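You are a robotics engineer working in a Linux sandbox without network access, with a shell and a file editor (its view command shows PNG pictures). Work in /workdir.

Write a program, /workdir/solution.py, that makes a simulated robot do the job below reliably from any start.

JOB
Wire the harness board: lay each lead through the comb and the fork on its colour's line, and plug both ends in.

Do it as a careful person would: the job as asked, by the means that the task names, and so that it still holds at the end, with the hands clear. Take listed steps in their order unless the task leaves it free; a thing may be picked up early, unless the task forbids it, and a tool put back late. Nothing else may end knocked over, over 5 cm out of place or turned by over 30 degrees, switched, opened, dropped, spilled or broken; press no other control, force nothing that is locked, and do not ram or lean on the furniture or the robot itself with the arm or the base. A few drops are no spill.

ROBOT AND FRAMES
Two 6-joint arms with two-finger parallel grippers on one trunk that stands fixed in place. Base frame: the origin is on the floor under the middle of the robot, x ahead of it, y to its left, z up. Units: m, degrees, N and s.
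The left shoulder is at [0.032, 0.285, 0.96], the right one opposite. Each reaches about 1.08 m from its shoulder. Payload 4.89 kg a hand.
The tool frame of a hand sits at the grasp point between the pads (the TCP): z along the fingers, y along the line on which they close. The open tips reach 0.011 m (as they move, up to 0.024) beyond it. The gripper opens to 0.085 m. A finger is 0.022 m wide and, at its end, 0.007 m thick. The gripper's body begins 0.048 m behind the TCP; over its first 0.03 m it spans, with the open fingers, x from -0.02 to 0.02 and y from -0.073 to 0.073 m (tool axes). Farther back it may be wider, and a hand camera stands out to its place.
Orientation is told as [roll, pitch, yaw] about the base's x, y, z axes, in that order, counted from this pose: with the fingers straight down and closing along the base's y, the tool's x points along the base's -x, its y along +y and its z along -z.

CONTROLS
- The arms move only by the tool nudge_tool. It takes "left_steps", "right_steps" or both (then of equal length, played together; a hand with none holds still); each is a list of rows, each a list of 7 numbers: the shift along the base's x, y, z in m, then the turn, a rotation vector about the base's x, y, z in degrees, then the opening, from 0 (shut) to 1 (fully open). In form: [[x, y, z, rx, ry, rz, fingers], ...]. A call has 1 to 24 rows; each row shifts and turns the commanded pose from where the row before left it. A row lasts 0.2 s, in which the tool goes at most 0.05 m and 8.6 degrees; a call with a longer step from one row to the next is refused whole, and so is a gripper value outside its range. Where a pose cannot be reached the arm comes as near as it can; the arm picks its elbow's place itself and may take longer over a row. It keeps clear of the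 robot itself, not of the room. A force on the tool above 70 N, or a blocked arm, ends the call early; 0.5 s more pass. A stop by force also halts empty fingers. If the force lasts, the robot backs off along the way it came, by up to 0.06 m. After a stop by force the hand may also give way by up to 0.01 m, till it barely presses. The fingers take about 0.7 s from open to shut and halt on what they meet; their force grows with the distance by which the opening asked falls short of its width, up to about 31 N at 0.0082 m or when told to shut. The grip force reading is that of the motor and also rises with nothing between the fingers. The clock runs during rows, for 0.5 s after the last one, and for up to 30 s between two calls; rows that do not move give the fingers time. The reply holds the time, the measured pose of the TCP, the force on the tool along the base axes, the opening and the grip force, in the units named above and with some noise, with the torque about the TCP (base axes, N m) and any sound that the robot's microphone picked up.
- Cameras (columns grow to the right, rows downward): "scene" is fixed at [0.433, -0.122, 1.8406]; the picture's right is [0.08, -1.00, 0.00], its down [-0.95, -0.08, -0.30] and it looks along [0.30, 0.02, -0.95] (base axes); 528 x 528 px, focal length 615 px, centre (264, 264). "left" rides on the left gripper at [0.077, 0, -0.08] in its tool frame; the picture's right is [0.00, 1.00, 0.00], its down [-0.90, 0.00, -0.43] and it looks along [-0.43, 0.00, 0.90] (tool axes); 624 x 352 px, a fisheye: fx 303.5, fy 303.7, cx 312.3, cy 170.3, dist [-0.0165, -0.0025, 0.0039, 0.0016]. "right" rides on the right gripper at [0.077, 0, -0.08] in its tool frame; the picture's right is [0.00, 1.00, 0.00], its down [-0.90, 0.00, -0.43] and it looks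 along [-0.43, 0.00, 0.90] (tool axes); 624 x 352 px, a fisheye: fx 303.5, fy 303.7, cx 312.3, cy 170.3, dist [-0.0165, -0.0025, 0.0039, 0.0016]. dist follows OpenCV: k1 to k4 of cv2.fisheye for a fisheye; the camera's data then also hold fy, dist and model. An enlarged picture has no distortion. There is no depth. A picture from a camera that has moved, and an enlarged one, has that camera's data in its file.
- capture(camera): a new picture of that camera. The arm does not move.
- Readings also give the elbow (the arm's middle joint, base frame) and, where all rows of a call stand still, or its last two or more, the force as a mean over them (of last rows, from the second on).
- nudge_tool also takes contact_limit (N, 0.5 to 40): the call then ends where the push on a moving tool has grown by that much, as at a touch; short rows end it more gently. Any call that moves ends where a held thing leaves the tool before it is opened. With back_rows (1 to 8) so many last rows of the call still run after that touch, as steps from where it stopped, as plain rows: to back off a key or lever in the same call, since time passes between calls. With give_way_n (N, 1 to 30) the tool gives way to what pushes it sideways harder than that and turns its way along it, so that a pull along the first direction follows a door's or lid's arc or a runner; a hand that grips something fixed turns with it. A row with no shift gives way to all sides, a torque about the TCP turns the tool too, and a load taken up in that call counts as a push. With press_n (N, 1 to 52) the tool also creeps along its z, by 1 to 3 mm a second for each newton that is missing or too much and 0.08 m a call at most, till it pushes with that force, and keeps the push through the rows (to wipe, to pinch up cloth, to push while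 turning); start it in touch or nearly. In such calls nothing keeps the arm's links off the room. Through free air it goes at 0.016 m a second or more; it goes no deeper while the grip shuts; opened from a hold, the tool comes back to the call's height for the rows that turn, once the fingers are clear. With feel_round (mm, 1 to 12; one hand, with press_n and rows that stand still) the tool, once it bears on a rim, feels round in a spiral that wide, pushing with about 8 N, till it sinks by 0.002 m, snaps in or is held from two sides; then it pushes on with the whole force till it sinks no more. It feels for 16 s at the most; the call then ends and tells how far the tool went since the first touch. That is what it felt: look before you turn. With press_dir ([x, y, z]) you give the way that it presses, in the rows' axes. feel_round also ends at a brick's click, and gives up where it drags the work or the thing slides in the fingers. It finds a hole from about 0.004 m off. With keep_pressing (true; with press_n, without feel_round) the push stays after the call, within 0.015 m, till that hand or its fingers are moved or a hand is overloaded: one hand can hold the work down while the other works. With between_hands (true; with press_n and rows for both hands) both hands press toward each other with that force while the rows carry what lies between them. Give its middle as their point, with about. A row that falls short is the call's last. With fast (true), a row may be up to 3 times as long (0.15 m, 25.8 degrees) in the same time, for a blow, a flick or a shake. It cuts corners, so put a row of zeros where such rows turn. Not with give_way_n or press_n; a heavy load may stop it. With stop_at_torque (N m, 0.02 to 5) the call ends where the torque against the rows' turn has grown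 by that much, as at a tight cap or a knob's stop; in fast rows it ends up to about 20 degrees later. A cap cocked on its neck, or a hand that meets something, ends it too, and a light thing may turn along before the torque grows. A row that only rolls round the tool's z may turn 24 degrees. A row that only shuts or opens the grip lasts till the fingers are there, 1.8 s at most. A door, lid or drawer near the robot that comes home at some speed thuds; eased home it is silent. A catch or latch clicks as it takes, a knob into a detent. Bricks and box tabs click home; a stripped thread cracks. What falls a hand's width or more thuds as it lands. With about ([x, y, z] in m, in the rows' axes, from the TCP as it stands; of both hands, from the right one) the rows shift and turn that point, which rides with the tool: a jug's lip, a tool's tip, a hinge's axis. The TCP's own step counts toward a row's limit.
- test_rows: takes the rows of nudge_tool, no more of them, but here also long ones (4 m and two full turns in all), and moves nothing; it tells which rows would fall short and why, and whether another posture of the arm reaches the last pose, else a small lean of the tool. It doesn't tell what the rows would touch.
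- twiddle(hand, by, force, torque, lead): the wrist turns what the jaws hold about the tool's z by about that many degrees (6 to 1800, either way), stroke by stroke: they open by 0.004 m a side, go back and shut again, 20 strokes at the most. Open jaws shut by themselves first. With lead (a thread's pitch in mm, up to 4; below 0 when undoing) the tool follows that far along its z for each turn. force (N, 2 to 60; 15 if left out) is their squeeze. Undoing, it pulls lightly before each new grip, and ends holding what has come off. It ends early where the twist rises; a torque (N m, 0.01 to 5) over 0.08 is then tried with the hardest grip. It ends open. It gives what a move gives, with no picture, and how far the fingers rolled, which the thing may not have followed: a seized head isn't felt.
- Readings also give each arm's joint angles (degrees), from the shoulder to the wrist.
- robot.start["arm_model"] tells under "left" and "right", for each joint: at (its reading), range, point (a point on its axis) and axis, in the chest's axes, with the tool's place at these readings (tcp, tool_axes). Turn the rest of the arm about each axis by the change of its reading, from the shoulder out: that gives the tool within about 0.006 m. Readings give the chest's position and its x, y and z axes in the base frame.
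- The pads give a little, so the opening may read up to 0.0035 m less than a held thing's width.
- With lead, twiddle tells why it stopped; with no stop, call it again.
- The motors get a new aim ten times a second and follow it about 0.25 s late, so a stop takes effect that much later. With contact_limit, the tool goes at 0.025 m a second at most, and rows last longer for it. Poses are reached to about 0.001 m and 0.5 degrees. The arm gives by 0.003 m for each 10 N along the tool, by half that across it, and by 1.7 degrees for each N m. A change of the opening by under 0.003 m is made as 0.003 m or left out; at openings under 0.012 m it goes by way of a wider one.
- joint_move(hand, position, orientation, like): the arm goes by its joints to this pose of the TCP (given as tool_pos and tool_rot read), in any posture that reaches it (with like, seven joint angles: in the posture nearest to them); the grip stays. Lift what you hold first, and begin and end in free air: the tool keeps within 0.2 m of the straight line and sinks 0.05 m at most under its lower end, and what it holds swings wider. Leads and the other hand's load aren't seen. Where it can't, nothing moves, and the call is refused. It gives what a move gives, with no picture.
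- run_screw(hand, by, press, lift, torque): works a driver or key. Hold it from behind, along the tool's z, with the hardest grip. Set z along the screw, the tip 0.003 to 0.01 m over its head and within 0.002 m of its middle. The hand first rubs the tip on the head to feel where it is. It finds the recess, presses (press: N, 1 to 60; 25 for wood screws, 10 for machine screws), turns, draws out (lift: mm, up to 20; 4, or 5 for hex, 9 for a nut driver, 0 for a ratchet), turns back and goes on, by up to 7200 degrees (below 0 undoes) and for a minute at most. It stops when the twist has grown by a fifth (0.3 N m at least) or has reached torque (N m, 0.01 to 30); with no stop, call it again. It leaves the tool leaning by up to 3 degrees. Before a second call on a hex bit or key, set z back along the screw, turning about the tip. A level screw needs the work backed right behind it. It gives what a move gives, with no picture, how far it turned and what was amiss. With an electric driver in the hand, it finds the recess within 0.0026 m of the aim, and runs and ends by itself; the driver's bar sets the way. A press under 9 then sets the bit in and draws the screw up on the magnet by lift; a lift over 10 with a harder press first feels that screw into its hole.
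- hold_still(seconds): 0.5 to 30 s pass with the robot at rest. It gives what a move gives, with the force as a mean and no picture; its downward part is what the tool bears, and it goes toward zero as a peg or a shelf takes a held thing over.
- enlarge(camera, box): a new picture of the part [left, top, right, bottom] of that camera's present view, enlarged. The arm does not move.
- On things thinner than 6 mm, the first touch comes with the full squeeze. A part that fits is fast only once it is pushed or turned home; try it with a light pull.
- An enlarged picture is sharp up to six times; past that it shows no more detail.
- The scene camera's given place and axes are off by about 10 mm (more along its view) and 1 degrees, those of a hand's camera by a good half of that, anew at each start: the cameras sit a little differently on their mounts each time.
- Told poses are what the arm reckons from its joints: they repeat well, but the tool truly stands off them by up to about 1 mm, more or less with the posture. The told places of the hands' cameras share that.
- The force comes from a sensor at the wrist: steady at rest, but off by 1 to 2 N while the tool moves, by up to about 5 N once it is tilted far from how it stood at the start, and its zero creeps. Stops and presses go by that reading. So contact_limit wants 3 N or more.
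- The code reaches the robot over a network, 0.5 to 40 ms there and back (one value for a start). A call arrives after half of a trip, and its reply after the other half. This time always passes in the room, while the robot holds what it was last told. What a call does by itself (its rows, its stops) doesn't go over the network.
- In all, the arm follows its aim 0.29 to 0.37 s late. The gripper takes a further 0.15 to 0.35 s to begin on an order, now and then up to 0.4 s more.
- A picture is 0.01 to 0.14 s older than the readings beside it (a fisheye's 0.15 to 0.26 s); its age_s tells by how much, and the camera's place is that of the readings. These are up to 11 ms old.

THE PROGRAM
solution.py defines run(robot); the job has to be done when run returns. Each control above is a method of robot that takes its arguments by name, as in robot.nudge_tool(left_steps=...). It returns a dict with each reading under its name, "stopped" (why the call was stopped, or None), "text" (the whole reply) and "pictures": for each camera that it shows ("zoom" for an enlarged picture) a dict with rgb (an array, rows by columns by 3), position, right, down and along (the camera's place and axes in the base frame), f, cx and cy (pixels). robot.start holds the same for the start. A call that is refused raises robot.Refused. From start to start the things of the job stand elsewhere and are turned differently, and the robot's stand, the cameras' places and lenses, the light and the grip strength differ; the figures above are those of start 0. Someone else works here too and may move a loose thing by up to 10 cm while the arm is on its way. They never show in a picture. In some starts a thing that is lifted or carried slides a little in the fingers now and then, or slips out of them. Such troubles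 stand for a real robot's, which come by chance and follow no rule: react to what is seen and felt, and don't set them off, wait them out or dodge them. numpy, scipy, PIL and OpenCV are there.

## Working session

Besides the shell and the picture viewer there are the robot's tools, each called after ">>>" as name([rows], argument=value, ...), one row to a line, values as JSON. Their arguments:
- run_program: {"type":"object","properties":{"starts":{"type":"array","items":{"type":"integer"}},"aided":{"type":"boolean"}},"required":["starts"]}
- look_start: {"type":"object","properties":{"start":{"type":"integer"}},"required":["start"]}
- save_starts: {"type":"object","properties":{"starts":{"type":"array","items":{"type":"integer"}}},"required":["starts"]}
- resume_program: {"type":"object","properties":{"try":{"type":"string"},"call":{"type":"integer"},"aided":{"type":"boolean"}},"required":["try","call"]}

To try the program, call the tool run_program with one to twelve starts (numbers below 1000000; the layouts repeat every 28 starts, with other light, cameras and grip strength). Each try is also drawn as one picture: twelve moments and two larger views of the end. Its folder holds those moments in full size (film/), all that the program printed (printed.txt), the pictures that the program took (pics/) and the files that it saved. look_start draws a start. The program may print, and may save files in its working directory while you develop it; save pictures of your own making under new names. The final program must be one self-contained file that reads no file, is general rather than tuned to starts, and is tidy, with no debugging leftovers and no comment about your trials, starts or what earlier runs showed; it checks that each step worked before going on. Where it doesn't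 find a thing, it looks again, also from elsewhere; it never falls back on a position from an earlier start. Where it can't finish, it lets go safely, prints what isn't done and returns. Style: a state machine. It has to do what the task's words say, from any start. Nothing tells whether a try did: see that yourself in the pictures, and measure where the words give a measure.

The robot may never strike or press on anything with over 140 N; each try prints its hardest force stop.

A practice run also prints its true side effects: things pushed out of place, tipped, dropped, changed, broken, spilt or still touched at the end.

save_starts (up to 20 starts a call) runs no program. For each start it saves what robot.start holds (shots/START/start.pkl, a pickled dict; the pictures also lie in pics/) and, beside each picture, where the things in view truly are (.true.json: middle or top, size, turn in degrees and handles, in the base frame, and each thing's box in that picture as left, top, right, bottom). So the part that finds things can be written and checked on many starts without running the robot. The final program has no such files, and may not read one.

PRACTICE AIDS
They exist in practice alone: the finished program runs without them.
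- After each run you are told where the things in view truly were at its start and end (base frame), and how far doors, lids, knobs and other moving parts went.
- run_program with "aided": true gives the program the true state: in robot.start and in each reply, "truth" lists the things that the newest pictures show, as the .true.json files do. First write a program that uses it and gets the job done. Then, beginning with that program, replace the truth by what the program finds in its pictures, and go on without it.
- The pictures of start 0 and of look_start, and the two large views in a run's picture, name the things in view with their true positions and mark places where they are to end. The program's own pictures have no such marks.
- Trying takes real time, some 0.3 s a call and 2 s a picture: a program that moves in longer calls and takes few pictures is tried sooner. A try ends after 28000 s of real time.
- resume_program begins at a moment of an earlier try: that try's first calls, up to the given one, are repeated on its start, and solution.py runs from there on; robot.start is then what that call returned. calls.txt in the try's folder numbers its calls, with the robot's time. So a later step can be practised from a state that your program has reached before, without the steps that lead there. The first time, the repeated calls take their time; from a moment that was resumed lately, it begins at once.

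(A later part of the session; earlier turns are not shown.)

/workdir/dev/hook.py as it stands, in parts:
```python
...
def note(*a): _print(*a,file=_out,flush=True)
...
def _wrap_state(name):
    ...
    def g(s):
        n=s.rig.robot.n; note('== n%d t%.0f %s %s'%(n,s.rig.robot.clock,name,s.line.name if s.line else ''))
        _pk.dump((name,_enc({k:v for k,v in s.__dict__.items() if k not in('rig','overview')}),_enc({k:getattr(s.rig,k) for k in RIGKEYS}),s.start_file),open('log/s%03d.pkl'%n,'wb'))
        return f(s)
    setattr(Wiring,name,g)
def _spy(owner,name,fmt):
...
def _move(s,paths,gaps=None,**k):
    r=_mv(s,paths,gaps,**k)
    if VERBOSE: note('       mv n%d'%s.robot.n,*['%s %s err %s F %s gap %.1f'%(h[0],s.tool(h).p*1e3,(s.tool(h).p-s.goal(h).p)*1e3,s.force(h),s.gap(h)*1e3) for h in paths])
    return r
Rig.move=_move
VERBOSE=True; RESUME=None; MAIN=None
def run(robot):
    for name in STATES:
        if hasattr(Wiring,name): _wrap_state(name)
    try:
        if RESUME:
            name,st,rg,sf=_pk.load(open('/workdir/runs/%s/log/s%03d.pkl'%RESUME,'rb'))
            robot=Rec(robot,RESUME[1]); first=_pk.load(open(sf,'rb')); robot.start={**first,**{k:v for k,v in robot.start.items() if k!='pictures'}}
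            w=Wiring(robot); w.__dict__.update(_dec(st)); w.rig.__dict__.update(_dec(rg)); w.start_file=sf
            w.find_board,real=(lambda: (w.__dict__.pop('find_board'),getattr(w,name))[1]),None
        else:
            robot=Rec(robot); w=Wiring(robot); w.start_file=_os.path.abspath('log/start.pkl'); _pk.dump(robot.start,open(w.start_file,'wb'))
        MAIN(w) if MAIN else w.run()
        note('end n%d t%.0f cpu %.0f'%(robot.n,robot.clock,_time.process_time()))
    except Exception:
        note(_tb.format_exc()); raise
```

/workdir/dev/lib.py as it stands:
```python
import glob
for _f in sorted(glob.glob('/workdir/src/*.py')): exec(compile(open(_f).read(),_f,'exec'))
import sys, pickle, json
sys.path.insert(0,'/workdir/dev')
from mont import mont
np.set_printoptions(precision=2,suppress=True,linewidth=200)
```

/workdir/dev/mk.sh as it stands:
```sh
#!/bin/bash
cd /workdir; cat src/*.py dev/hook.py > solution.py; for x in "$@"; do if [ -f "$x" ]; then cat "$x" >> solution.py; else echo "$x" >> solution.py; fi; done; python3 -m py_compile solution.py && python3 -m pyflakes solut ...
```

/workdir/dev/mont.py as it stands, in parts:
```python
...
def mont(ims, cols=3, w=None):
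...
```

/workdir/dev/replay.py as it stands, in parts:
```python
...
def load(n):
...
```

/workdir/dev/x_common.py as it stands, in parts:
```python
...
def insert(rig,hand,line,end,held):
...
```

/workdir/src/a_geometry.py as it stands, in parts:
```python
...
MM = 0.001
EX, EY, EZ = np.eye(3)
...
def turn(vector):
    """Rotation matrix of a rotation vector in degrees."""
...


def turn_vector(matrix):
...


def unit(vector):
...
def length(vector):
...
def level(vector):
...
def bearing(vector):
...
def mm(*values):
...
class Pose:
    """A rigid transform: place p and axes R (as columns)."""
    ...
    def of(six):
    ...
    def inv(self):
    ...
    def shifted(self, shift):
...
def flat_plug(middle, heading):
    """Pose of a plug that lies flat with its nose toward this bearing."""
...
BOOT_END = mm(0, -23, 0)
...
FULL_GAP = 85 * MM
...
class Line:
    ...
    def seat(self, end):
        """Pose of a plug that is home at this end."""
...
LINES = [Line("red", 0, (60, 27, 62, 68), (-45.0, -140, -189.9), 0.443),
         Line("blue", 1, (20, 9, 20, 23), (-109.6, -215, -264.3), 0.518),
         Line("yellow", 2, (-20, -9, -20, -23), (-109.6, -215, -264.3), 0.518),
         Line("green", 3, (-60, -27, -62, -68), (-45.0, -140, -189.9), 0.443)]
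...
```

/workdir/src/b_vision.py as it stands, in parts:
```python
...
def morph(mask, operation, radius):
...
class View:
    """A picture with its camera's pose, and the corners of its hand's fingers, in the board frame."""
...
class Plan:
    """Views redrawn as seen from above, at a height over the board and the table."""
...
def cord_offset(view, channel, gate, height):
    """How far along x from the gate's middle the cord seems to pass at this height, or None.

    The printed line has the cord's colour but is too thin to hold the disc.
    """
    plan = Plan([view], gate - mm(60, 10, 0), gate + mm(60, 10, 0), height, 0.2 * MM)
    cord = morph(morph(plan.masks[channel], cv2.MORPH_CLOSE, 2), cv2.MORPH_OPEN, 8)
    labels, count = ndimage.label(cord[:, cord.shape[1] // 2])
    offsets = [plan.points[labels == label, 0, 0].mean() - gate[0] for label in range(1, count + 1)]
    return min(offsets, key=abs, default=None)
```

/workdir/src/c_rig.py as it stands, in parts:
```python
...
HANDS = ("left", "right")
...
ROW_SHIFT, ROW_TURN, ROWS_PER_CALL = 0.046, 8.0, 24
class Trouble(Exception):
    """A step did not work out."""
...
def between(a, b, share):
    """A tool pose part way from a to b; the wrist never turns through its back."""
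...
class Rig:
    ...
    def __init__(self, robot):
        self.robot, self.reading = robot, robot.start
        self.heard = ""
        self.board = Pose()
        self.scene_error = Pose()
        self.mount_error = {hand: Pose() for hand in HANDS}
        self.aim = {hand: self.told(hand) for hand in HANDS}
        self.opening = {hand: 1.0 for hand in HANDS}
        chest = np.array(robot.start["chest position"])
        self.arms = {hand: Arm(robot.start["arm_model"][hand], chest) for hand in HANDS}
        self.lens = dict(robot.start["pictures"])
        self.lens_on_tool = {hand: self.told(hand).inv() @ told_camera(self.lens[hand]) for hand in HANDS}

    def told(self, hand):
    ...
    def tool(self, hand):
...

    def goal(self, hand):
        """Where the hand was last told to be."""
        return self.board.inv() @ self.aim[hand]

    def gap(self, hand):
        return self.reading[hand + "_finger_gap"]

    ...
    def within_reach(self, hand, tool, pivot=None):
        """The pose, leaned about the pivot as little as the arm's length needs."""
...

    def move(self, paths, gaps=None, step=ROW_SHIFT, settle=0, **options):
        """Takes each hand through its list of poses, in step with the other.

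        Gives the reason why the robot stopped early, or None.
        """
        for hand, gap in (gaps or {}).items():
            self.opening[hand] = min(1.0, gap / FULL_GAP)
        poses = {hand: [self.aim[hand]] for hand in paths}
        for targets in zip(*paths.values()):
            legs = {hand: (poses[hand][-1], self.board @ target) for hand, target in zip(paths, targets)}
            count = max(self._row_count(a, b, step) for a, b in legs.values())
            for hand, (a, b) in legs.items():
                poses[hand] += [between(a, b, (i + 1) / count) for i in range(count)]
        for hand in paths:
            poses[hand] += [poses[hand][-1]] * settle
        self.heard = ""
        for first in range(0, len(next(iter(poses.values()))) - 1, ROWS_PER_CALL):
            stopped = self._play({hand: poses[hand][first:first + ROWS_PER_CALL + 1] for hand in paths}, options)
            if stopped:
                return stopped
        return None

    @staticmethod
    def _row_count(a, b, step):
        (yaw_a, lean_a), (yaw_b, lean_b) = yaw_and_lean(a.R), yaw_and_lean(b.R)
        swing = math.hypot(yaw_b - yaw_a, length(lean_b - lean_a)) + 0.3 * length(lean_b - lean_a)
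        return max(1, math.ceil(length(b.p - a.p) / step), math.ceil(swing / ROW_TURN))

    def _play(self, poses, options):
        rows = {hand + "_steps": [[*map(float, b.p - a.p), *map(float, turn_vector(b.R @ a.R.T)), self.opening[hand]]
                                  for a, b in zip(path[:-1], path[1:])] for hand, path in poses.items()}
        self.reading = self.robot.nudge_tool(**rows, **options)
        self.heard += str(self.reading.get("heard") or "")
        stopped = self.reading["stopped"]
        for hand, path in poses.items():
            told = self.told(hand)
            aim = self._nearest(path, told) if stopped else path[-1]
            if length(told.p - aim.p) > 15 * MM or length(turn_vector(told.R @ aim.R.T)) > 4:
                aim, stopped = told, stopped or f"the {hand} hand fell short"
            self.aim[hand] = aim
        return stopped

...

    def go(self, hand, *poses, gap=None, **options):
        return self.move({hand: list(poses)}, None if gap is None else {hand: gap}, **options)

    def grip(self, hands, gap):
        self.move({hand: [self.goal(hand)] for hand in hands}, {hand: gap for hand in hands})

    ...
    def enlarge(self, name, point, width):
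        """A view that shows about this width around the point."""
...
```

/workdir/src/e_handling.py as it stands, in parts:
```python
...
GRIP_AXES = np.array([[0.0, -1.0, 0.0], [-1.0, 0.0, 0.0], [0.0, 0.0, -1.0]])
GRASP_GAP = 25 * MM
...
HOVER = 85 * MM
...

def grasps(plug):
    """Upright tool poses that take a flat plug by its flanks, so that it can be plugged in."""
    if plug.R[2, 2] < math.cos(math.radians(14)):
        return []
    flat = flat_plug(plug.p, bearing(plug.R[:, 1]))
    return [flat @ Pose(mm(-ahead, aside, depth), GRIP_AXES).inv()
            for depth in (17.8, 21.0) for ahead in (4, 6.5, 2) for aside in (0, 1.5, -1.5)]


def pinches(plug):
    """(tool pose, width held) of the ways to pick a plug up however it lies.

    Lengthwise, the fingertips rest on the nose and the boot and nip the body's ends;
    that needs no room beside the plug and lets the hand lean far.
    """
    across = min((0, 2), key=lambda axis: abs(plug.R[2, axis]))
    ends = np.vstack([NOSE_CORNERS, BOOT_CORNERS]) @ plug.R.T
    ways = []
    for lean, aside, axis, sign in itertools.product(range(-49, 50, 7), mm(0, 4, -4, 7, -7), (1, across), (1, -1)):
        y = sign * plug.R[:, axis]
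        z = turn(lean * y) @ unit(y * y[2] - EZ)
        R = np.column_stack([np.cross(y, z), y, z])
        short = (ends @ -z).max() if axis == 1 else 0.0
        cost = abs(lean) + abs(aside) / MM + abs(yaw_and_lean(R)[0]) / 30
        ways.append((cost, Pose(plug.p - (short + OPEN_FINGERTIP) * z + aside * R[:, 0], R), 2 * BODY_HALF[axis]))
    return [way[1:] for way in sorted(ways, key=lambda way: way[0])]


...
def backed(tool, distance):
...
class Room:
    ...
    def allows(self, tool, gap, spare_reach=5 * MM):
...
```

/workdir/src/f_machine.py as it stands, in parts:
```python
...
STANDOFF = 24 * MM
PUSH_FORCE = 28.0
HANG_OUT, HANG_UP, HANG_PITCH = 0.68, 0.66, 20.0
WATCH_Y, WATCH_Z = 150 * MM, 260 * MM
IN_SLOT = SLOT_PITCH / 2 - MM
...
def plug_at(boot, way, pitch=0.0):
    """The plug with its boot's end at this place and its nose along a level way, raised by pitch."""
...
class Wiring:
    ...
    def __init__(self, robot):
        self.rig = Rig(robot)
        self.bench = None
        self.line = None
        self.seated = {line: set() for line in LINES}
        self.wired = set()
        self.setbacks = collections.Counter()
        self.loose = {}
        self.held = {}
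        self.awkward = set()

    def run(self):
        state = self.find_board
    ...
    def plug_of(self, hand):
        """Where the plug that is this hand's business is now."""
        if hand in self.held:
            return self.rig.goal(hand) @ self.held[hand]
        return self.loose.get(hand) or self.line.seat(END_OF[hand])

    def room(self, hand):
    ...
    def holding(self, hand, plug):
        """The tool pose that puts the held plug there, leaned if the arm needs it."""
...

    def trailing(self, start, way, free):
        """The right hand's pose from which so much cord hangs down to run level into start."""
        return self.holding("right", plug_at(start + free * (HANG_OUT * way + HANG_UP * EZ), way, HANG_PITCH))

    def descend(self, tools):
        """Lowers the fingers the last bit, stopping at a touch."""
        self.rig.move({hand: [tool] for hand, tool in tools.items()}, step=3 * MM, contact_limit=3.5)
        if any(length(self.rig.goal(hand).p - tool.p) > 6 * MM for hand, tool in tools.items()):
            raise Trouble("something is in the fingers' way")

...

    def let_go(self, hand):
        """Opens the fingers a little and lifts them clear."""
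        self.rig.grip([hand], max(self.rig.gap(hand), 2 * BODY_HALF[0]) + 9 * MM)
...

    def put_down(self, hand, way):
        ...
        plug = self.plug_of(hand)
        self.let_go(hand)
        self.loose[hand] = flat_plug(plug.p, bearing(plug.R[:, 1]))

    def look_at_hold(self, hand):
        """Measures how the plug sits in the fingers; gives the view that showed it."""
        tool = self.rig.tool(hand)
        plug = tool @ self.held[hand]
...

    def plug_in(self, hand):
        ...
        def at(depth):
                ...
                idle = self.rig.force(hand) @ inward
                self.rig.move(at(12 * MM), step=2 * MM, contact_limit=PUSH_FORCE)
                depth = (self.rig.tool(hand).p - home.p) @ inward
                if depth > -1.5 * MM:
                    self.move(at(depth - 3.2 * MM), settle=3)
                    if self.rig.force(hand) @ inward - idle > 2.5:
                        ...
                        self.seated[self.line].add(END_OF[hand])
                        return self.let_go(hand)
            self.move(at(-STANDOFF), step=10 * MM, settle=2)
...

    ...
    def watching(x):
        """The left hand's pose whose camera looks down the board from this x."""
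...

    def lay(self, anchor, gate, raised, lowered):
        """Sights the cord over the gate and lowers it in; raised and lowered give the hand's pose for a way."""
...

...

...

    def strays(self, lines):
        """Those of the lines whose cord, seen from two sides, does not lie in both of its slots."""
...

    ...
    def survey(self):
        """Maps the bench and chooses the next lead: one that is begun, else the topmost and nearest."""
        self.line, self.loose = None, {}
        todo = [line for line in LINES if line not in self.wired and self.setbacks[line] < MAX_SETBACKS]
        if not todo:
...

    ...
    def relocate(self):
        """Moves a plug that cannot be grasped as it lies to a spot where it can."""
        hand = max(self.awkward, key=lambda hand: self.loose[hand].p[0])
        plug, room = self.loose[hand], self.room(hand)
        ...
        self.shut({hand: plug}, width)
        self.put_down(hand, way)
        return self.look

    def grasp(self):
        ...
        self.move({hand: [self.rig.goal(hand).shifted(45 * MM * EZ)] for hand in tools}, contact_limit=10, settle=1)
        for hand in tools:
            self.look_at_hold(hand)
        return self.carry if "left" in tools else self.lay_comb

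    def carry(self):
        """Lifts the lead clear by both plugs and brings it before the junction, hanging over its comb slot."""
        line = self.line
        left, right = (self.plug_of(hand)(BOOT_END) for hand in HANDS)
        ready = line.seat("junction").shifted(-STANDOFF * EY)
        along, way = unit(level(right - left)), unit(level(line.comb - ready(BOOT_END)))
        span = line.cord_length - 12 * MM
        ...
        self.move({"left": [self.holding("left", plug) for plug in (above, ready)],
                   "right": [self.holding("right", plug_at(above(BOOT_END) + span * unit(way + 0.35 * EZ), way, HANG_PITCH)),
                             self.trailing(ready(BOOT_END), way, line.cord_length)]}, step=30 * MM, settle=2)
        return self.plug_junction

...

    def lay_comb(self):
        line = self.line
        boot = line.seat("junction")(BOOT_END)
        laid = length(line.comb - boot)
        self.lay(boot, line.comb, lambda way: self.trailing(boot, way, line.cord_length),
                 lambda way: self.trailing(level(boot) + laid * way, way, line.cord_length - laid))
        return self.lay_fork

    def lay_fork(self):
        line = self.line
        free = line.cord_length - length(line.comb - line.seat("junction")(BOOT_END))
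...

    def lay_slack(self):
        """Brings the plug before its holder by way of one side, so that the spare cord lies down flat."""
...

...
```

View /workdir/view/a.png

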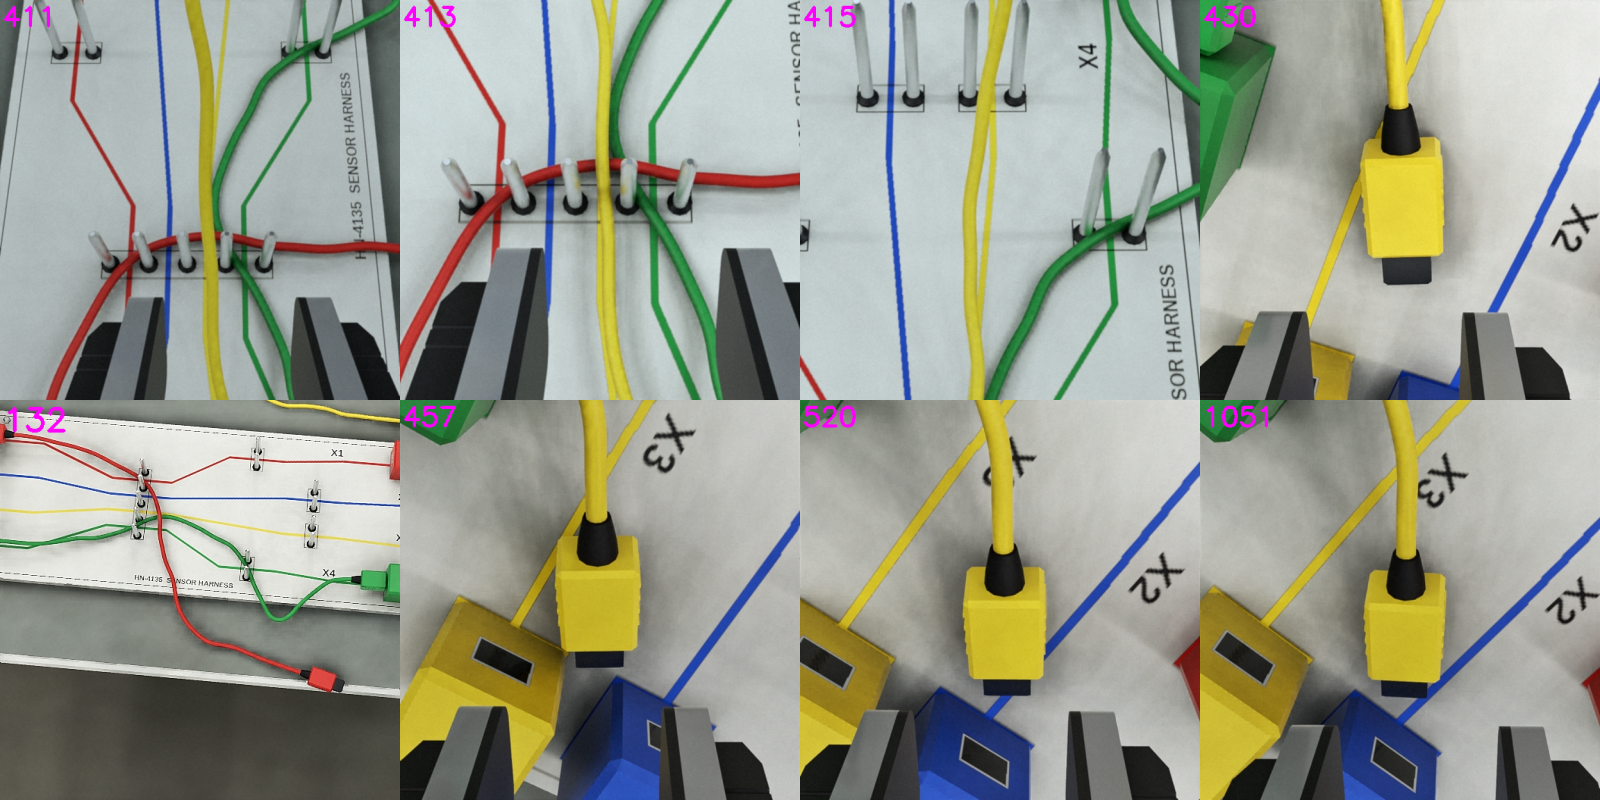

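```bash
cd /workdir && python3 - <<'E'
def sub(p,a,b,n=1):
    s=open(p).read(); assert s.count(a)>=1,(p,a); open(p,'w').write(s.replace(a,b) if n==0 else s.replace(a,b,n))
def cut(p,a,b,new):
    s=open(p).read(); i=s.index(a); j=s.index(b,i); open(p,'w').write(s[:i]+new+s[j:])
R='src/c_rig.py'; V='src/b_vision.py'; H='src/e_handling.py'; M='src/f_machine.py'
cut(R,'    def goal(self, hand):','    def gap(self','')
cut(R,'    def move(self, paths','    @staticmethod\n    def _row_count','''    def move(self, paths, gaps=None, step=ROW_SHIFT, settle=0, loaded=False, **options):
        """Takes each hand through its list of poses, in step with the other.

        Rows count from where the hand was found after the last move; if that one ended
        loaded, with the arm sprung, they count from where it was told to be.
        Gives the reason why the robot stopped early, or None.
        """
        for hand, gap in (gaps or {}).items():
            self.opening[hand] = min(1.0, gap / FULL_GAP)
        poses = {hand: [self.aim[hand]] for hand in paths}
        for targets in zip(*paths.values()):
            legs = {hand: (poses[hand][-1], self.board @ target) for hand, target in zip(paths, targets)}
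            count = max(self._row_count(a, b, step) for a, b in legs.values())
            for hand, (a, b) in legs.items():
                poses[hand] += [between(a, b, (i + 1) / count) for i in range(count)]
        for hand in paths:
            poses[hand] += [poses[hand][-1]] * settle
        for first in range(0, len(next(iter(poses.values()))) - 1, ROWS_PER_CALL):
            stopped = self._play({hand: poses[hand][first:first + ROWS_PER_CALL + 1] for hand in paths}, loaded, options)
            if stopped:
                return stopped
        return None

''')
cut(R,'    def _play(self','    def go(self','''    def _play(self, poses, loaded, options):
        rows = {hand + "_steps": [[*map(float, b.p - a.p), *map(float, turn_vector(b.R @ a.R.T)), self.opening[hand]]
                                  for a, b in zip(path[:-1], path[1:])] for hand, path in poses.items()}
        self.reading = self.robot.nudge_tool(**rows, **options)
        self.aim = {hand: self.told(hand) for hand in HANDS}
        if self.reading["stopped"]:
            return self.reading["stopped"]
        for hand, path in poses.items():
            if loaded:
                self.aim[hand] = path[-1]
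            elif length(self.aim[hand].p - path[-1].p) > 15 * MM:
                return f"the {hand} hand fell short"
        return None

''')
sub(R,'        self.heard = ""\n','')
sub(R,'[self.goal(hand)]','[self.tool(hand)]')
sub(V,'''    cord = morph(morph(plan.masks[channel], cv2.MORPH_CLOSE, 2), cv2.MORPH_OPEN, 8)''','''    radius = 1.5 * MM * (1 - height / view.camera.p[2])
    cord = morph(morph(plan.masks[channel], cv2.MORPH_CLOSE, 3), cv2.MORPH_OPEN, radius / plan.cell)''')
cut(H,'def grasps(plug):','def pinches','''def grasps(plug):
    """Tool poses that take a plug by its flanks so that it can be plugged in, if it lies on a wide face."""
    if abs(plug.R[2, 0]) > math.sin(math.radians(16)):
        return []
    flat = flat_plug(plug.p, bearing(plug.R[:, 1]))
    pitch = math.degrees(math.asin(plug.R[2, 1]))
    return [flat @ Pose(R=turn(tilt * EX)) @ Pose(mm(-ahead, aside, depth), GRIP_AXES).inv()
            for tilt in ([0.0] if abs(pitch) < 6 else [pitch, pitch / 2])
            for depth in (17.8, 21.0) for ahead in (4, 6.5, 2) for aside in (0, 1.5, -1.5)]


''')
sub(M,'self.rig.goal(','self.rig.tool(',0)
sub(M,'HANG_OUT, HANG_UP, HANG_PITCH = 0.68, 0.66, 20.0\n','CATENARY = 0.55\nOVER_PINS, BETWEEN_PINS = 60 * MM, 22 * MM\n')
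cut(M,'    def trailing(self','    def descend','''    def trailing(self, corners, height):
        """The right hand's pose from which the cord hangs in a flat catenary.

        The cord runs from a plug's boot over the corners, and passes the last one at this height.
        """
        legs = np.diff(level(np.array(corners)), axis=0)
        distance, way = np.linalg.norm(legs, axis=1).sum(), unit(legs[-1])
        first = (height - corners[0][2]) / distance - distance / CATENARY / 2
        last = math.asinh(self.line.cord_length / CATENARY + math.sinh(first))
        boot = (level(corners[-1]) + (CATENARY * (last - first) - distance) * way
                + (corners[0][2] + CATENARY * (math.cosh(last) - math.cosh(first))) * EZ)
        return self.holding("right", plug_at(boot, way, min(25.0, math.degrees(math.atan(math.sinh(last))))))

''')
cut(M,'    def let_go(self','    def look_at_hold','''    def let_go(self, hand, gap):
        """Opens the fingers and lifts them clear."""
        self.rig.grip([hand], gap)
        self.held.pop(hand, None)
        self.lift_clear(hand)

    def lift_clear(self, hand):
        clear = backed(self.rig.tool(hand), 25 * MM)
        self.rig.go(hand, clear, self.rig.within_reach(hand, clear.shifted(max(0.0, HOVER - clear.p[2]) * EZ)))

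    def put_down(self, hand, room, way):
        """Sets the plug down and opens as wide as there is room, since its cord may turn it."""
        self.move({hand: way[:-1]}, step=25 * MM)
        self.rig.go(hand, way[-1].shifted(-1.5 * MM * EZ), step=3 * MM, contact_limit=3.5)
        plug, width = self.plug_of(hand), round(self.rig.gap(hand), 3)
        self.let_go(hand, next((gap for gap in width + mm(24, 18, 12) if room.allows(way[-1], gap)), width + 8 * MM))
        self.loose[hand] = flat_plug(plug.p, bearing(plug.R[:, 1]))

''')
sub(M,'''self.rig.move(at(12 * MM), step=2 * MM, contact_limit=PUSH_FORCE)''','''self.rig.move(at(14 * MM), step=2 * MM, loaded=True, contact_limit=PUSH_FORCE)''')
sub(M,'self.move(at(depth - 3.2 * MM), settle=3)','self.move(at(depth - 3 * MM), settle=3, loaded=True)')
sub(M,'return self.let_go(hand)','return self.let_go(hand, 27 * MM)')
cut(M,'    def lay(self','    def strays','''    def lay(self, corners):
        """Sights the cord over the last corner, a slot, and lowers it in."""
        *before, gate = corners
        camera = self.watching(gate[0] + (gate[0] - before[-1][0]) * (WATCH_Y - gate[1]) / (gate[1] - before[-1][1]))
        aim, wanted = gate.copy(), 0.0

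        def offset(height):
            self.move({"left": [camera], "right": [self.trailing([*before, aim], height)]}, step=25 * MM, settle=2)
            view = self.rig.enlarge("left", gate + height * EZ, 0.12)
            found = cord_offset(view, self.line.channel, gate, height)
            if found is None:
                raise Trouble("the cord is not where it should hang")
            return found

        for _ in range(8):
            miss = offset(OVER_PINS) - wanted
            aim -= np.clip(miss, -15 * MM, 15 * MM) * EX
            if abs(miss) < 4 * MM:
                self.move({"right": [self.trailing([*before, aim], OVER_PINS)]})
                miss = offset(BETWEEN_PINS)
                if abs(miss) < IN_SLOT:
                    return
                self.move({"right": [self.trailing([*before, aim], OVER_PINS)]}, step=25 * MM)
                wanted -= math.copysign(5 * MM, miss)
        raise Trouble("the cord does not drop into its slot")

''')
sub(M,'''        hand = max(self.awkward''','''        self.relocations += 1
        if self.relocations > 4:
            raise Trouble("a plug does not stay where it is put")
        hand = max(self.awkward''')
sub(M,'self.put_down(hand, way)','self.put_down(hand, room, way)',0)
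sub(M,'        self.line, self.loose = None, {}\n','        self.line, self.loose, self.relocations = None, {}, 0\n')
sub(M,'        self.awkward = set()\n','        self.awkward = set()\n        self.relocations = 0\n')
sub(M,'way, HANG_PITCH)),','way, 20)),')
sub(M,'self.trailing(ready(BOOT_END), way, line.cord_length)]}','self.trailing([ready(BOOT_END), line.comb - STANDOFF * EY], OVER_PINS + 10 * MM)]}')
sub(M,'span * unit(way + 0.35 * EZ)','span * unit(way + 0.25 * EZ)')
cut(M,'    def lay_comb(self)','    def lay_slack','''    def lay_comb(self):
        self.look_at_hold("right")
        self.lay([self.line.seat("junction")(BOOT_END), self.line.comb])
        return self.lay_fork

    def lay_fork(self):
        self.lay([self.line.seat("junction")(BOOT_END), self.line.comb, self.line.fork])
        return self.lay_slack

''')
sub(M,'''        for hand in tools:
            self.look_at_hold(hand)
        return self.carry if "left" in tools else self.lay_comb
''','''        return self.carry if "left" in tools else self.lay_comb
''')
sub(M,'''        line = self.line
        left, right =''','''        line = self.line
        for hand in HANDS:
            self.look_at_hold(hand)
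        left, right =''')
sub(M,'''            self.let_go(hand)
        if self.setbacks''','''            self.rig.go(hand, backed(self.rig.tool(hand), 12 * MM))
            self.let_go(hand, max(self.rig.gap(hand), GRASP_GAP))
        if self.setbacks''')
D='dev/hook.py'
sub(D,"(s.tool(h).p-s.goal(h).p)*1e3","(s.tool(h).p-paths[h][-1].p)*1e3")
sub(D,"        return f(s)\n","        if sum(s.setbacks.values())>=ABORT or s.rig.robot.clock>TMAX or STOP(name,s): note('ABORT'); raise Abort()\n        return f(s)\n")
sub(D,"VERBOSE=True;","class Abort(BaseException): pass\nABORT=2; TMAX=700; STOP=lambda name,w: False\nVERBOSE=True;")
sub(D,"    except Exception:","    except Abort: pass\n    except Exception:")
E
dev/mk.sh
```

```text
(no output)
```

>>> run_program(starts=[0,3,5])

```text
start 0: the program ran to its end; ended at 282 s after 214 calls; force stops 0; side effects: hb yellow lead b is still touched; picture: runs/016_start0/film.png
truly, at the start (base frame, m): sensor lead middle [0.958, -0.18, 0.744]; lead plug middle [0.927, 0.054, 0.748], turned 20.0 degrees; lead plug middle [0.937, -0.42, 0.747], turned 179.0 degrees; sensor lead middle [1.015, 0.033, 0.743]; lead plug middle [1.041, 0.313, 0.747], turned -5.0 degrees; lead plug middle [0.988, -0.248, 0.747], turned 175.0 degrees; sensor lead middle [0.947, -0.013, 0.743]; lead plug middle [0.99, 0.263, 0.747], turned -8.0 degrees; lead plug middle [0.899, -0.289, 0.747], turned 174.0 degrees; sensor lead middle [0.637, -0.141, 0.743]; lead plug middle [0.644, 0.103, 0.747], turned -2.0 degrees; lead plug middle [0.63, -0.385, 0.747], turned 178.0 degrees
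truly, at the end (base frame, m): sensor lead middle [0.819, -0.024, 0.76]; lead plug middle [0.838, 0.192, 0.772], turned 0.0 degrees; lead plug middle [0.846, -0.227, 0.772], turned 180.0 degrees; sensor lead middle [1.015, 0.033, 0.743]; lead plug middle [1.041, 0.313, 0.747], turned -5.0 degrees; lead plug middle [0.988, -0.248, 0.747], turned 175.0 degrees; sensor lead middle [0.76, -0.08, 0.81]; lead plug middle [0.758, 0.192, 0.772], turned 0.0 degrees; lead plug middle [0.748, -0.336, 0.917], turned 175.0 degrees; sensor lead middle [0.721, -0.03, 0.759]; lead plug middle [0.718, 0.192, 0.772], turned 0.0 degrees; lead plug middle [0.71, -0.227, 0.771], turned -180.0 degrees; wiring chart middle [1.138, -0.093, 0.873], turned -95.0 degrees
yellow: the cord is not where it should hang
yellow: the cord is not where it should hang

start 3: the program ran to its end; ended at 245 s after 193 calls; force stops 0; side effects: hb blue lead b is still touched; picture: runs/016_start3/film.png
truly, at the start (base frame, m): sensor lead middle [1.022, 0.003, 0.745]; lead plug middle [1.082, 0.236, 0.747], turned -10.0 degrees; lead plug middle [0.979, -0.231, 0.747], turned -176.0 degrees; sensor lead middle [1.013, -0.065, 0.743]; lead plug middle [1.008, 0.214, 0.747], turned -7.0 degrees; lead plug middle [1.016, -0.342, 0.747], turned 162.0 degrees; sensor lead middle [0.963, -0.082, 0.743]; lead plug middle [0.953, 0.2, 0.747], turned 2.0 degrees; lead plug middle [0.973, -0.364, 0.747], turned -178.0 degrees; sensor lead middle [0.719, -0.122, 0.743]; lead plug middle [0.724, 0.123, 0.747], turned -1.0 degrees; lead plug middle [0.713, -0.366, 0.747], turned 179.0 degrees
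truly, at the end (base frame, m): sensor lead middle [0.99, 0.037, 0.751]; lead plug middle [1.082, 0.236, 0.747], turned -10.0 degrees; lead plug middle [0.8, -0.018, 0.762], turned 68.0 degrees; sensor lead middle [0.844, -0.081, 0.805]; lead plug middle [0.848, 0.192, 0.772], turned 0.0 degrees; lead plug middle [0.859, -0.336, 0.916], turned -176.0 degrees; sensor lead middle [0.83, -0.056, 0.758]; lead plug middle [0.808, 0.192, 0.772], turned 0.0 degrees; lead plug middle [0.805, -0.302, 0.771], turned -180.0 degrees; sensor lead middle [0.771, -0.03, 0.758]; lead plug middle [0.768, 0.192, 0.772], turned 0.0 degrees; lead plug middle [0.76, -0.227, 0.771], turned 180.0 degrees; wiring chart middle [1.151, -0.038, 0.873], turned -89.0 degrees
yellow: a plug has slipped out of the fingers
blue: the cord is not where it should hang

start 5: the program ran to its end; ended at 155 s after 124 calls; force stops 0; side effects: hb yellow lead b is still touched; picture: runs/016_start5/film.png
truly, at the start (base frame, m): sensor lead middle [0.943, -0.073, 0.743]; lead plug middle [0.942, 0.171, 0.747], turned 0.0 degrees; lead plug middle [0.944, -0.318, 0.747], turned -180.0 degrees; sensor lead middle [1.002, -0.056, 0.745]; lead plug middle [0.98, 0.225, 0.747], turned 5.0 degrees; lead plug middle [1.028, -0.335, 0.748], turned 178.0 degrees; sensor lead middle [0.898, 0.051, 0.743]; lead plug middle [0.878, 0.333, 0.747], turned 4.0 degrees; lead plug middle [0.918, -0.23, 0.747], turned -176.0 degrees; sensor lead middle [0.652, 0.053, 0.743]; lead plug middle [0.653, 0.298, 0.747], turned 0.0 degrees; lead plug middle [0.651, -0.191, 0.747], turned 180.0 degrees
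truly, at the end (base frame, m): sensor lead middle [0.943, -0.073, 0.743]; lead plug middle [0.942, 0.171, 0.747], turned 0.0 degrees; lead plug middle [0.944, -0.318, 0.747], turned -180.0 degrees; sensor lead middle [1.002, -0.056, 0.745]; lead plug middle [0.98, 0.225, 0.747], turned 5.0 degrees; lead plug middle [1.028, -0.335, 0.748], turned 178.0 degrees; sensor lead middle [0.76, -0.08, 0.81]; lead plug middle [0.758, 0.192, 0.772], turned 0.0 degrees; lead plug middle [0.747, -0.336, 0.916], turned 177.0 degrees; sensor lead middle [0.721, -0.03, 0.759]; lead plug middle [0.718, 0.192, 0.772], turned 0.0 degrees; lead plug middle [0.71, -0.227, 0.772], turned -179.0 degrees; wiring chart middle [1.136, -0.057, 0.873], turned -103.0 degrees
yellow: the cord is not where it should hang
yellow: the cord is not where it should hang
```

```bash
cd /workdir; cat > dev/s.sh <<'E'
#!/bin/bash
# compact log of runs
for d in /workdir/runs/$1*/; do echo "#### $(basename $d)"; grep -v '  mv n\|solve_mounts\|best_plug_fit\|force on the tool changed' $d/out.txt | awk '/cord_offset/{printf " %s:%s", $2,$5; next} /^==/{printf "%s%s %s %s", ($4=="survey"?"\n":" | "), $2,$3,$4; if($4=="look")printf " %s",$5; next} /bench/{next} /\| snap/{next} {printf "\n%s\n",$0}' | cut -c1-900; echo; done
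E
chmod +x dev/s.sh; dev/s.sh 016
```

```text
#### 016_start0
 | n0 t0 find_board | n2 t3 calibrate
n14 t16 survey | n21 t21 look green | n24 t25 grasp | n28 t33 carry | n32 t41 plug_junction | n39 t51 lay_comb n42:-2.7 n45:-2.6 | n45 t57 lay_fork n47:3.4 n50:3.6 | n50 t62 lay_slack n53:2.7 n53:3.0 n55:0.0 n55:2.2 | n55 t68 plug_holder
n62 t78 survey | n69 t81 look red | n72 t87 relocate | n79 t101 look red | n82 t104 grasp | n86 t112 carry | n90 t120 plug_junction | n97 t130 lay_comb n100:13.5 n102:3.0 n105:2.9 | n105 t138 lay_fork n107:-8.1 n109:1.5 n112:-14.1 n115:0.7 n117:4.7 n120:-4.2 | n120 t151 lay_slack n123:-3.2 n123:-5.6 n125:-3.0 n125:-4.6 | n125 t157 plug_holder
n132 t168 survey | n139 t171 look yellow | n142 t176 relocate | n149 t189 look yellow | n152 t193 relocate | n159 t206 look yellow | n162 t210 grasp | n166 t218 carry | n170 t226 plug_junction | n177 t236 lay_comb n180:-0.1 n183:-0.2 | n183 t242 lay_fork n185:None
!! yellow: the cord is not where it should hang
 | n185 t244 recover
n192 t254 survey | n199 t258 look yellow | n201 t262 grasp | n205 t270 lay_comb n209:1.2 n212:1.0 | n212 t280 lay_fork n214:None
!! yellow: the cord is not where it should hang
 | n214 t282 recover
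ABORT

#### 016_start3
 | n0 t0 find_board | n2 t3 calibrate
n14 t16 survey | n21 t20 look green | n24 t24 relocate | n31 t37 look green | n34 t40 grasp | n38 t47 carry | n42 t55 plug_junction | n49 t64 lay_comb n52:-2.9 n55:-2.4 | n55 t70 lay_fork n57:3.7 n60:3.9 | n60 t74 lay_slack n63:3.1 n63:0.0 n65:3.4 n65:0.1 | n65 t80 plug_holder
n72 t89 survey | n79 t93 look yellow | n82 t98 relocate
     n86 stopped in row 6 (left hand): the held thing left the tool; the commanded pose is now the  | None

!! yellow: a plug has slipped out of the fingers
 | n86 t107 recover
n92 t112 survey | n99 t116 look yellow | n102 t122 grasp | n106 t129 carry | n110 t137 plug_junction | n117 t146 lay_comb n120:0.0 n123:-0.1 | n123 t152 lay_fork n125:-3.9 n128:0.1 | n128 t156 lay_slack n131:3.2 n131:4.5 n133:3.7 n133:0.1 | n133 t162 plug_holder
n140 t171 survey | n147 t175 look blue | n150 t180 relocate | n157 t193 look blue | n160 t196 relocate | n167 t210 look blue | n170 t213 grasp | n174 t221 carry | n178 t229 plug_junction | n185 t238 lay_comb n188:-2.4 n191:-3.8 | n191 t244 lay_fork n193:None
!! blue: the cord is not where it should hang
 | n193 t245 recover
ABORT

#### 016_start5
 | n0 t0 find_board | n2 t2 calibrate
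n14 t16 survey | n21 t20 look green | n24 t25 grasp | n28 t32 carry | n32 t40 plug_junction | n39 t50 lay_comb n42:-3.9 n45:-3.5 | n45 t56 lay_fork n47:2.4 n50:2.9 | n50 t61 lay_slack n53:2.7 n53:2.0 n55:5.1 n55:-1.7 | n55 t66 plug_holder
n62 t77 survey | n69 t80 look yellow | n72 t85 grasp | n76 t92 carry | n80 t101 plug_junction | n87 t111 lay_comb n90:-1.1 n93:-0.6 | n93 t117 lay_fork n95:None
!! yellow: the cord is not where it should hang
 | n95 t119 recover
n102 t129 survey | n109 t132 look yellow | n111 t136 grasp | n115 t144 lay_comb n119:-0.6 n122:0.7 | n122 t153 lay_fork n124:None
!! yellow: the cord is not where it should hang
 | n124 t155 recover
ABORT
```

```bash
cd /workdir && python3 - <<'E'
import sys; sys.path.insert(0,'dev')
from lib import *
ims=[]
for d,n,ch in (('016_start0',185,2),('016_start3',193,1),('016_start5',95,2),('016_start3',125,2)):
    name,(pic,cam,f),tools=pickle.load(open(f'runs/{d}/log/v{n:03d}.pkl','rb')); v=View(pic,Pose.of(cam),f)
    g=LINES[ch].fork; plan=Plan([v],g-mm(60,30,0),g+mm(60,30,0),.06,.2*MM)
    ims.append(np.vstack([cv2.resize(pic['rgb'][...,::-1],(400,400)),cv2.resize(np.ascontiguousarray(plan.rgb.transpose(1,0,2)[:,::-1,::-1]),(400,200))]))
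cv2.imwrite('view/a.png',mont(ims,4))
E
sed -n '/n79 t93/,/n92 t112/p' runs/016_start3/out.txt | cut -c1-200
```

```text
== n79 t93 look yellow
       mv n80 l [122.1 253.2  79.9] err [ 0.2 -0.2 -0.1] F [-0.2  0.1 -0.4] gap 24.0 r [ 142.6 -312.4   81. ] err [ 0.5 -0.3  1. ] F [-0.6 -0.3  0.3] gap 24.0
     best_plug_fit n81 [125.6 248.6  -3.3  -0.9  -0.4   1.9] share 0.92
     best_plug_fit n82 [ 144.1 -312.7   -4.6    0.1    1.6 -178. ] share 0.90
== n82 t98 relocate yellow
       mv n83 l [118.1 249.7  39.9] err [-0.5  0.7  0. ] F [-0.3 -0.3  0.3] gap 32.0
       mv n84 l [119.2 249.3  21.7] err [ 0.6  0.5 -0.2] F [-0.6  0.2  0.3] gap 32.0
       mv n85 l [119.3 249.3  22.5] err [ 0.1 -0.   0.8] F [-0.1  0.5  1.5] gap 25.9
     n86 stopped in row 6 (left hand): the held thing left the tool; the commanded pose is now the  | None
       mv n86 l [ 75.3 211.4  48.9] err [-0.  -0.4 -1.3] F [ 0.1 -0.1  0.1] gap 0.0
!! yellow: a plug has slipped out of the fingers
== n86 t107 recover yellow
       mv n87 l [ 75.5 211.6  60.9] err [0.1 0.2 0. ] F [ 0.2 -0.1 -0.6] gap 0.0
       mv n88 l [ 75.5 211.6  61.1] err [-0.   0.   0.2] F [-0.1 -0.1 -0.9] gap 24.8
       mv n89 l [ 75.2 211.7  85.8] err [-0.4  0.  -0.3] F [-0.6 -0.2 -0.6] gap 24.8
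       mv n90 r [ 142.2 -312.6   92.9] err [-0.   0.1 -0.3] F [ 0.1 -0.4 -0.5] gap 24.0
       mv n91 r [ 142.3 -312.6   93.2] err [ 0.1 -0.   0.3] F [ 0.4 -0.3 -0.5] gap 24.0
       mv n92 r [ 141.2 -312.7  118.9] err [-0.3 -0.1  0.7] F [ 0.5 -0.7 -0.3] gap 24.0
== n92 t112 survey yellow
```

View /workdir/view/a.png

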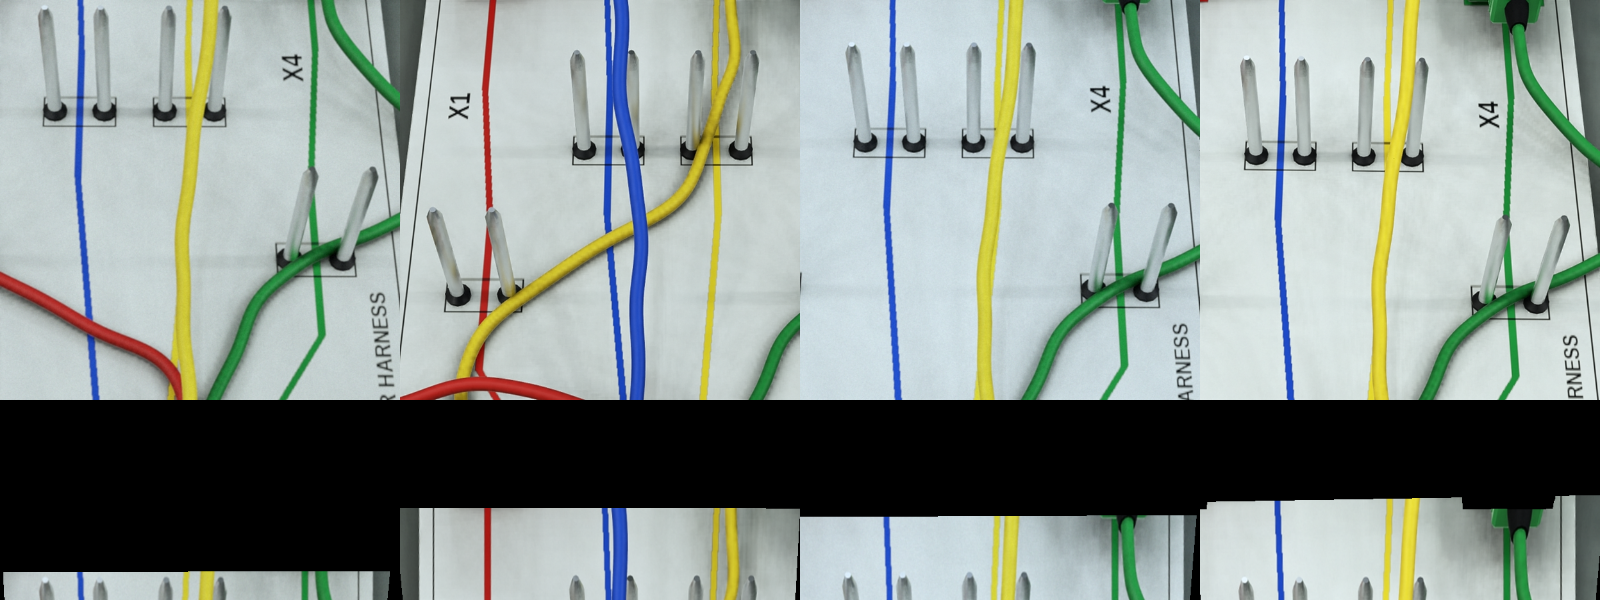

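```bash
cd /workdir && cat > dev/b.py <<'E'
"""b.py RUNDIR COLS WIDTH n n n (n = first tile) -> plans"""
import sys; sys.path.insert(0,'/workdir/dev')
from lib import *
d=glob.glob('/workdir/runs/'+sys.argv[1]+'*')[0]; ims=[]
for n in map(int,sys.argv[4:]):
    vs=[]
    for k in range(n-5,n+1):
        name,(pic,cam,f),tools=pickle.load(open(f'{d}/log/v{k:03d}.pkl','rb')); vs.append(View(pic,Pose.of(cam),f))
    plan=Plan(vs,mm(-200,-520),mm(330,520),.007)
    for v in vs: v.hidden=lambda v=v: np.zeros(v.rgb.shape[:2],np.uint8)
    plan=Plan(vs,mm(-200,-520),mm(330,520),.007)
    im=plan.rgb[::-1,::-1,::-1].copy(); cv2.putText(im,str(n),(4,40),0,1.4,(255,0,255),3); ims.append(im)
cv2.imwrite('/workdir/view/a.png',mont(ims,int(sys.argv[2]),int(sys.argv[3]) or None))
E
python3 dev/b.py 016_start3 2 800 21 79 99 147; grep bench runs/016_start3/out.txt; sed -n '/n150 t180/,/n178 t229/p' runs/016_start3/out.txt | cut -c1-190
```

```text
   bench {'red': ([[255, 290, 81], [152, -178, -84]], 0.0), 'blue': ([[181, 268, 81], [189, -289, -108]], 1.0), 'yellow': ([[125, 253, 93], [145, -312, -87]], 0.0), 'green': ([[-105, 177, 93], [-115, -314, -90]], 0.0)}
   bench {'red': ([[255, 290, 81], [152, -179, -84]], 0.0), 'blue': ([[181, 268, 81], [189, -289, -108]], 1.0), 'yellow': ([[125, 253, 93], [145, -312, -87]], 0.0)}
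   bench {'red': ([[255, 290, 81], [151, -180, -87]], 1.0), 'blue': ([[181, 268, 81], [189, -289, -108]], 1.0), 'yellow': ([[77, 220, 99], [146, -336, -84]], 0.0)}
   bench {'red': ([[255, 290, 81], [151, -179, -87]], 1.0), 'blue': ([[181, 268, 81], [189, -289, -108]], 1.0)}
== n150 t180 relocate blue
       mv n151 r [ 178.4 -288.2   36.9] err [ 0.4 -0.  -0.4] F [-0.1 -0.2 -1.1] gap 32.0
     n152 stopped in row 6 (right hand): the force on the tool changed by as much as was asked; the  | None
       mv n152 r [ 181.6 -289.8   22.3] err [-0.6 -0.4  2.4] F [ 0.2 -0.   0.6] gap 32.0
       mv n153 r [ 181.7 -290.1   23.3] err [ 0.1 -0.3  1. ] F [ 0.8 -0.4  1.7] gap 25.9
       mv n154 r [ 119.  -276.    36.2] err [-0.3  0.6 -1.6] F [ 0.6 -0.  -1.2] gap 25.9
     n155 stopped in row 6 (right hand): the force on the tool changed by as much as was asked; the  | None
       mv n155 r [ 122.5 -277.5   23.2] err [-0.7  0.3  2.4] F [ 0.3 -0.3  0.4] gap 25.9
       mv n156 r [ 122.4 -277.5   23.2] err [-0.1  0.  -0. ] F [-0.3 -0.1  0.1] gap 49.9
       mv n157 r [ 116.7 -275.5   84.8] err [ 0.3  0.  -0.2] F [ 0.3 -0.4 -1.7] gap 49.9
== n157 t193 look blue
       mv n158 l [163.5 266.1  79.7] err [ 0.1 -0.4  1. ] F [-1.  -0.1 -0.2] gap 24.0 r [ 129.6 -279.1   80.4] err [ 0.2 -0.3  1. ] F [-0.2 -0.6 -0.1] gap 24.8
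     best_plug_fit n159 [180.5 265.2  -4.6  -0.4   0.5 -10.8] share 0.99
     best_plug_fit n160 [ 129.7 -283.9   -4.6    1.8   -1.3  151.4] share 0.99
== n160 t196 relocate blue
       mv n161 l [169.1 267.7  39.4] err [-1.   0.2  1.2] F [-0.9  0.7  0.6] gap 32.0
     n162 stopped in row 7 (left hand): the force on the tool changed by as much as was asked; the c | None
       mv n162 l [174.3 266.1  21.9] err [-0.  -0.4  1.1] F [-0.9  0.5  0.9] gap 32.0
       mv n163 l [173.8 265.9  22.4] err [-0.5 -0.2  0.5] F [0.1 1.5 3. ] gap 25.9
       mv n164 l [ 71.1 212.2  49.4] err [ 0.2  0.2 -0.4] F [-0.3  0.4  0.4] gap 25.9
     n165 stopped in row 6 (left hand): the force on the tool changed by as much as was asked; the c | None
       mv n165 l [ 74.  212.6  35.3] err [-0.9  0.6  2.5] F [-0.5  0.3  1.2] gap 25.9
       mv n166 l [ 73.9 212.6  35.3] err [-0.1  0.  -0. ] F [-0.7 -0.1  0.6] gap 49.9
       mv n167 l [ 67.6 212.2  84.8] err [-0.1 -0.4 -0.2] F [-0.7 -0.3 -0.1] gap 49.9
== n167 t210 look blue
       mv n168 r [ 129.1 -284.    80.3] err [-0.6 -0.  -0.1] F [ 0.1  0.4 -0.6] gap 24.8 l [ 80.5 213.5  93.3] err [-0.4  0.2 -0. ] F [-0.3  0.1 -0. ] gap 24.8
     best_plug_fit n169 [ 127.1 -298.7   -4.4   -0.3   -1.3  151.8] share 0.91
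     best_plug_fit n170 [ 74.  220.2   7.3   0.3   0.4  23. ] share 0.99
== n170 t213 grasp blue
       mv n171 r [ 129.2 -295.7   28.8] err [ 0.2 -0.5 -0.6] F [-0.2 -0.6 -0.3] gap 24.8 l [ 75.5 216.6  40.8] err [ 0.   0.  -0.3] F [-0.1  0.  -0. ] gap 24.8
       mv n172 r [ 129.9 -294.7   13.7] err [0.9 0.5 0.3] F [-0.3  0.2  0.1] gap 24.8 l [ 75.8 216.5  25.6] err [ 0.3 -0.1  0.5] F [-0.2 -0.1  0.1] gap 24.8
       mv n173 r [ 129.9 -294.8   14. ] err [-0.  -0.1  0.3] F [ 0.3 -0.4  0.6] gap 17.9 l [ 75.7 216.5  25.5] err [-0.1  0.  -0.1] F [-0.3  0.1  0.3] gap 17.9
       mv n174 r [ 129.6 -294.5   58.2] err [-0.3  0.3 -0.8] F [ 0.7 -1.  -1.8] gap 17.9 l [ 75.5 216.6  70.3] err [-0.2  0.1 -0.2] F [ 0.2 -0.2 -1.1] gap 17.9
== n174 t221 carry blue
     best_plug_fit n175 [ -0.    3.9 -18.5   0.6  -0.    0.5] share 0.94
     best_plug_fit n176 [  0.2   5.4 -18.7   0.7  -0.2  -0.2] share 0.89
       mv n177 l [ 34.2 231.  148.1] err [ 0.1  0.4 -0.4] F [-0.  -0.2 -0.7] gap 17.9 r [  95.4 -309.3  148.7] err [-0.9 -0.3 -0.1] F [ 0.3  0.4 -1.4] gap 17.9
       mv n178 l [ 19.9 213.4  39.5] err [-0.1  0.1  1. ] F [-0.3 -0.3 -0.1] gap 17.9 r [ -12.  -237.6  324.7] err [1.1 0.7 0.5] F [ 0.1 -0.7 -1.6] gap 17.9
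== n178 t229 plug_junction blue
```

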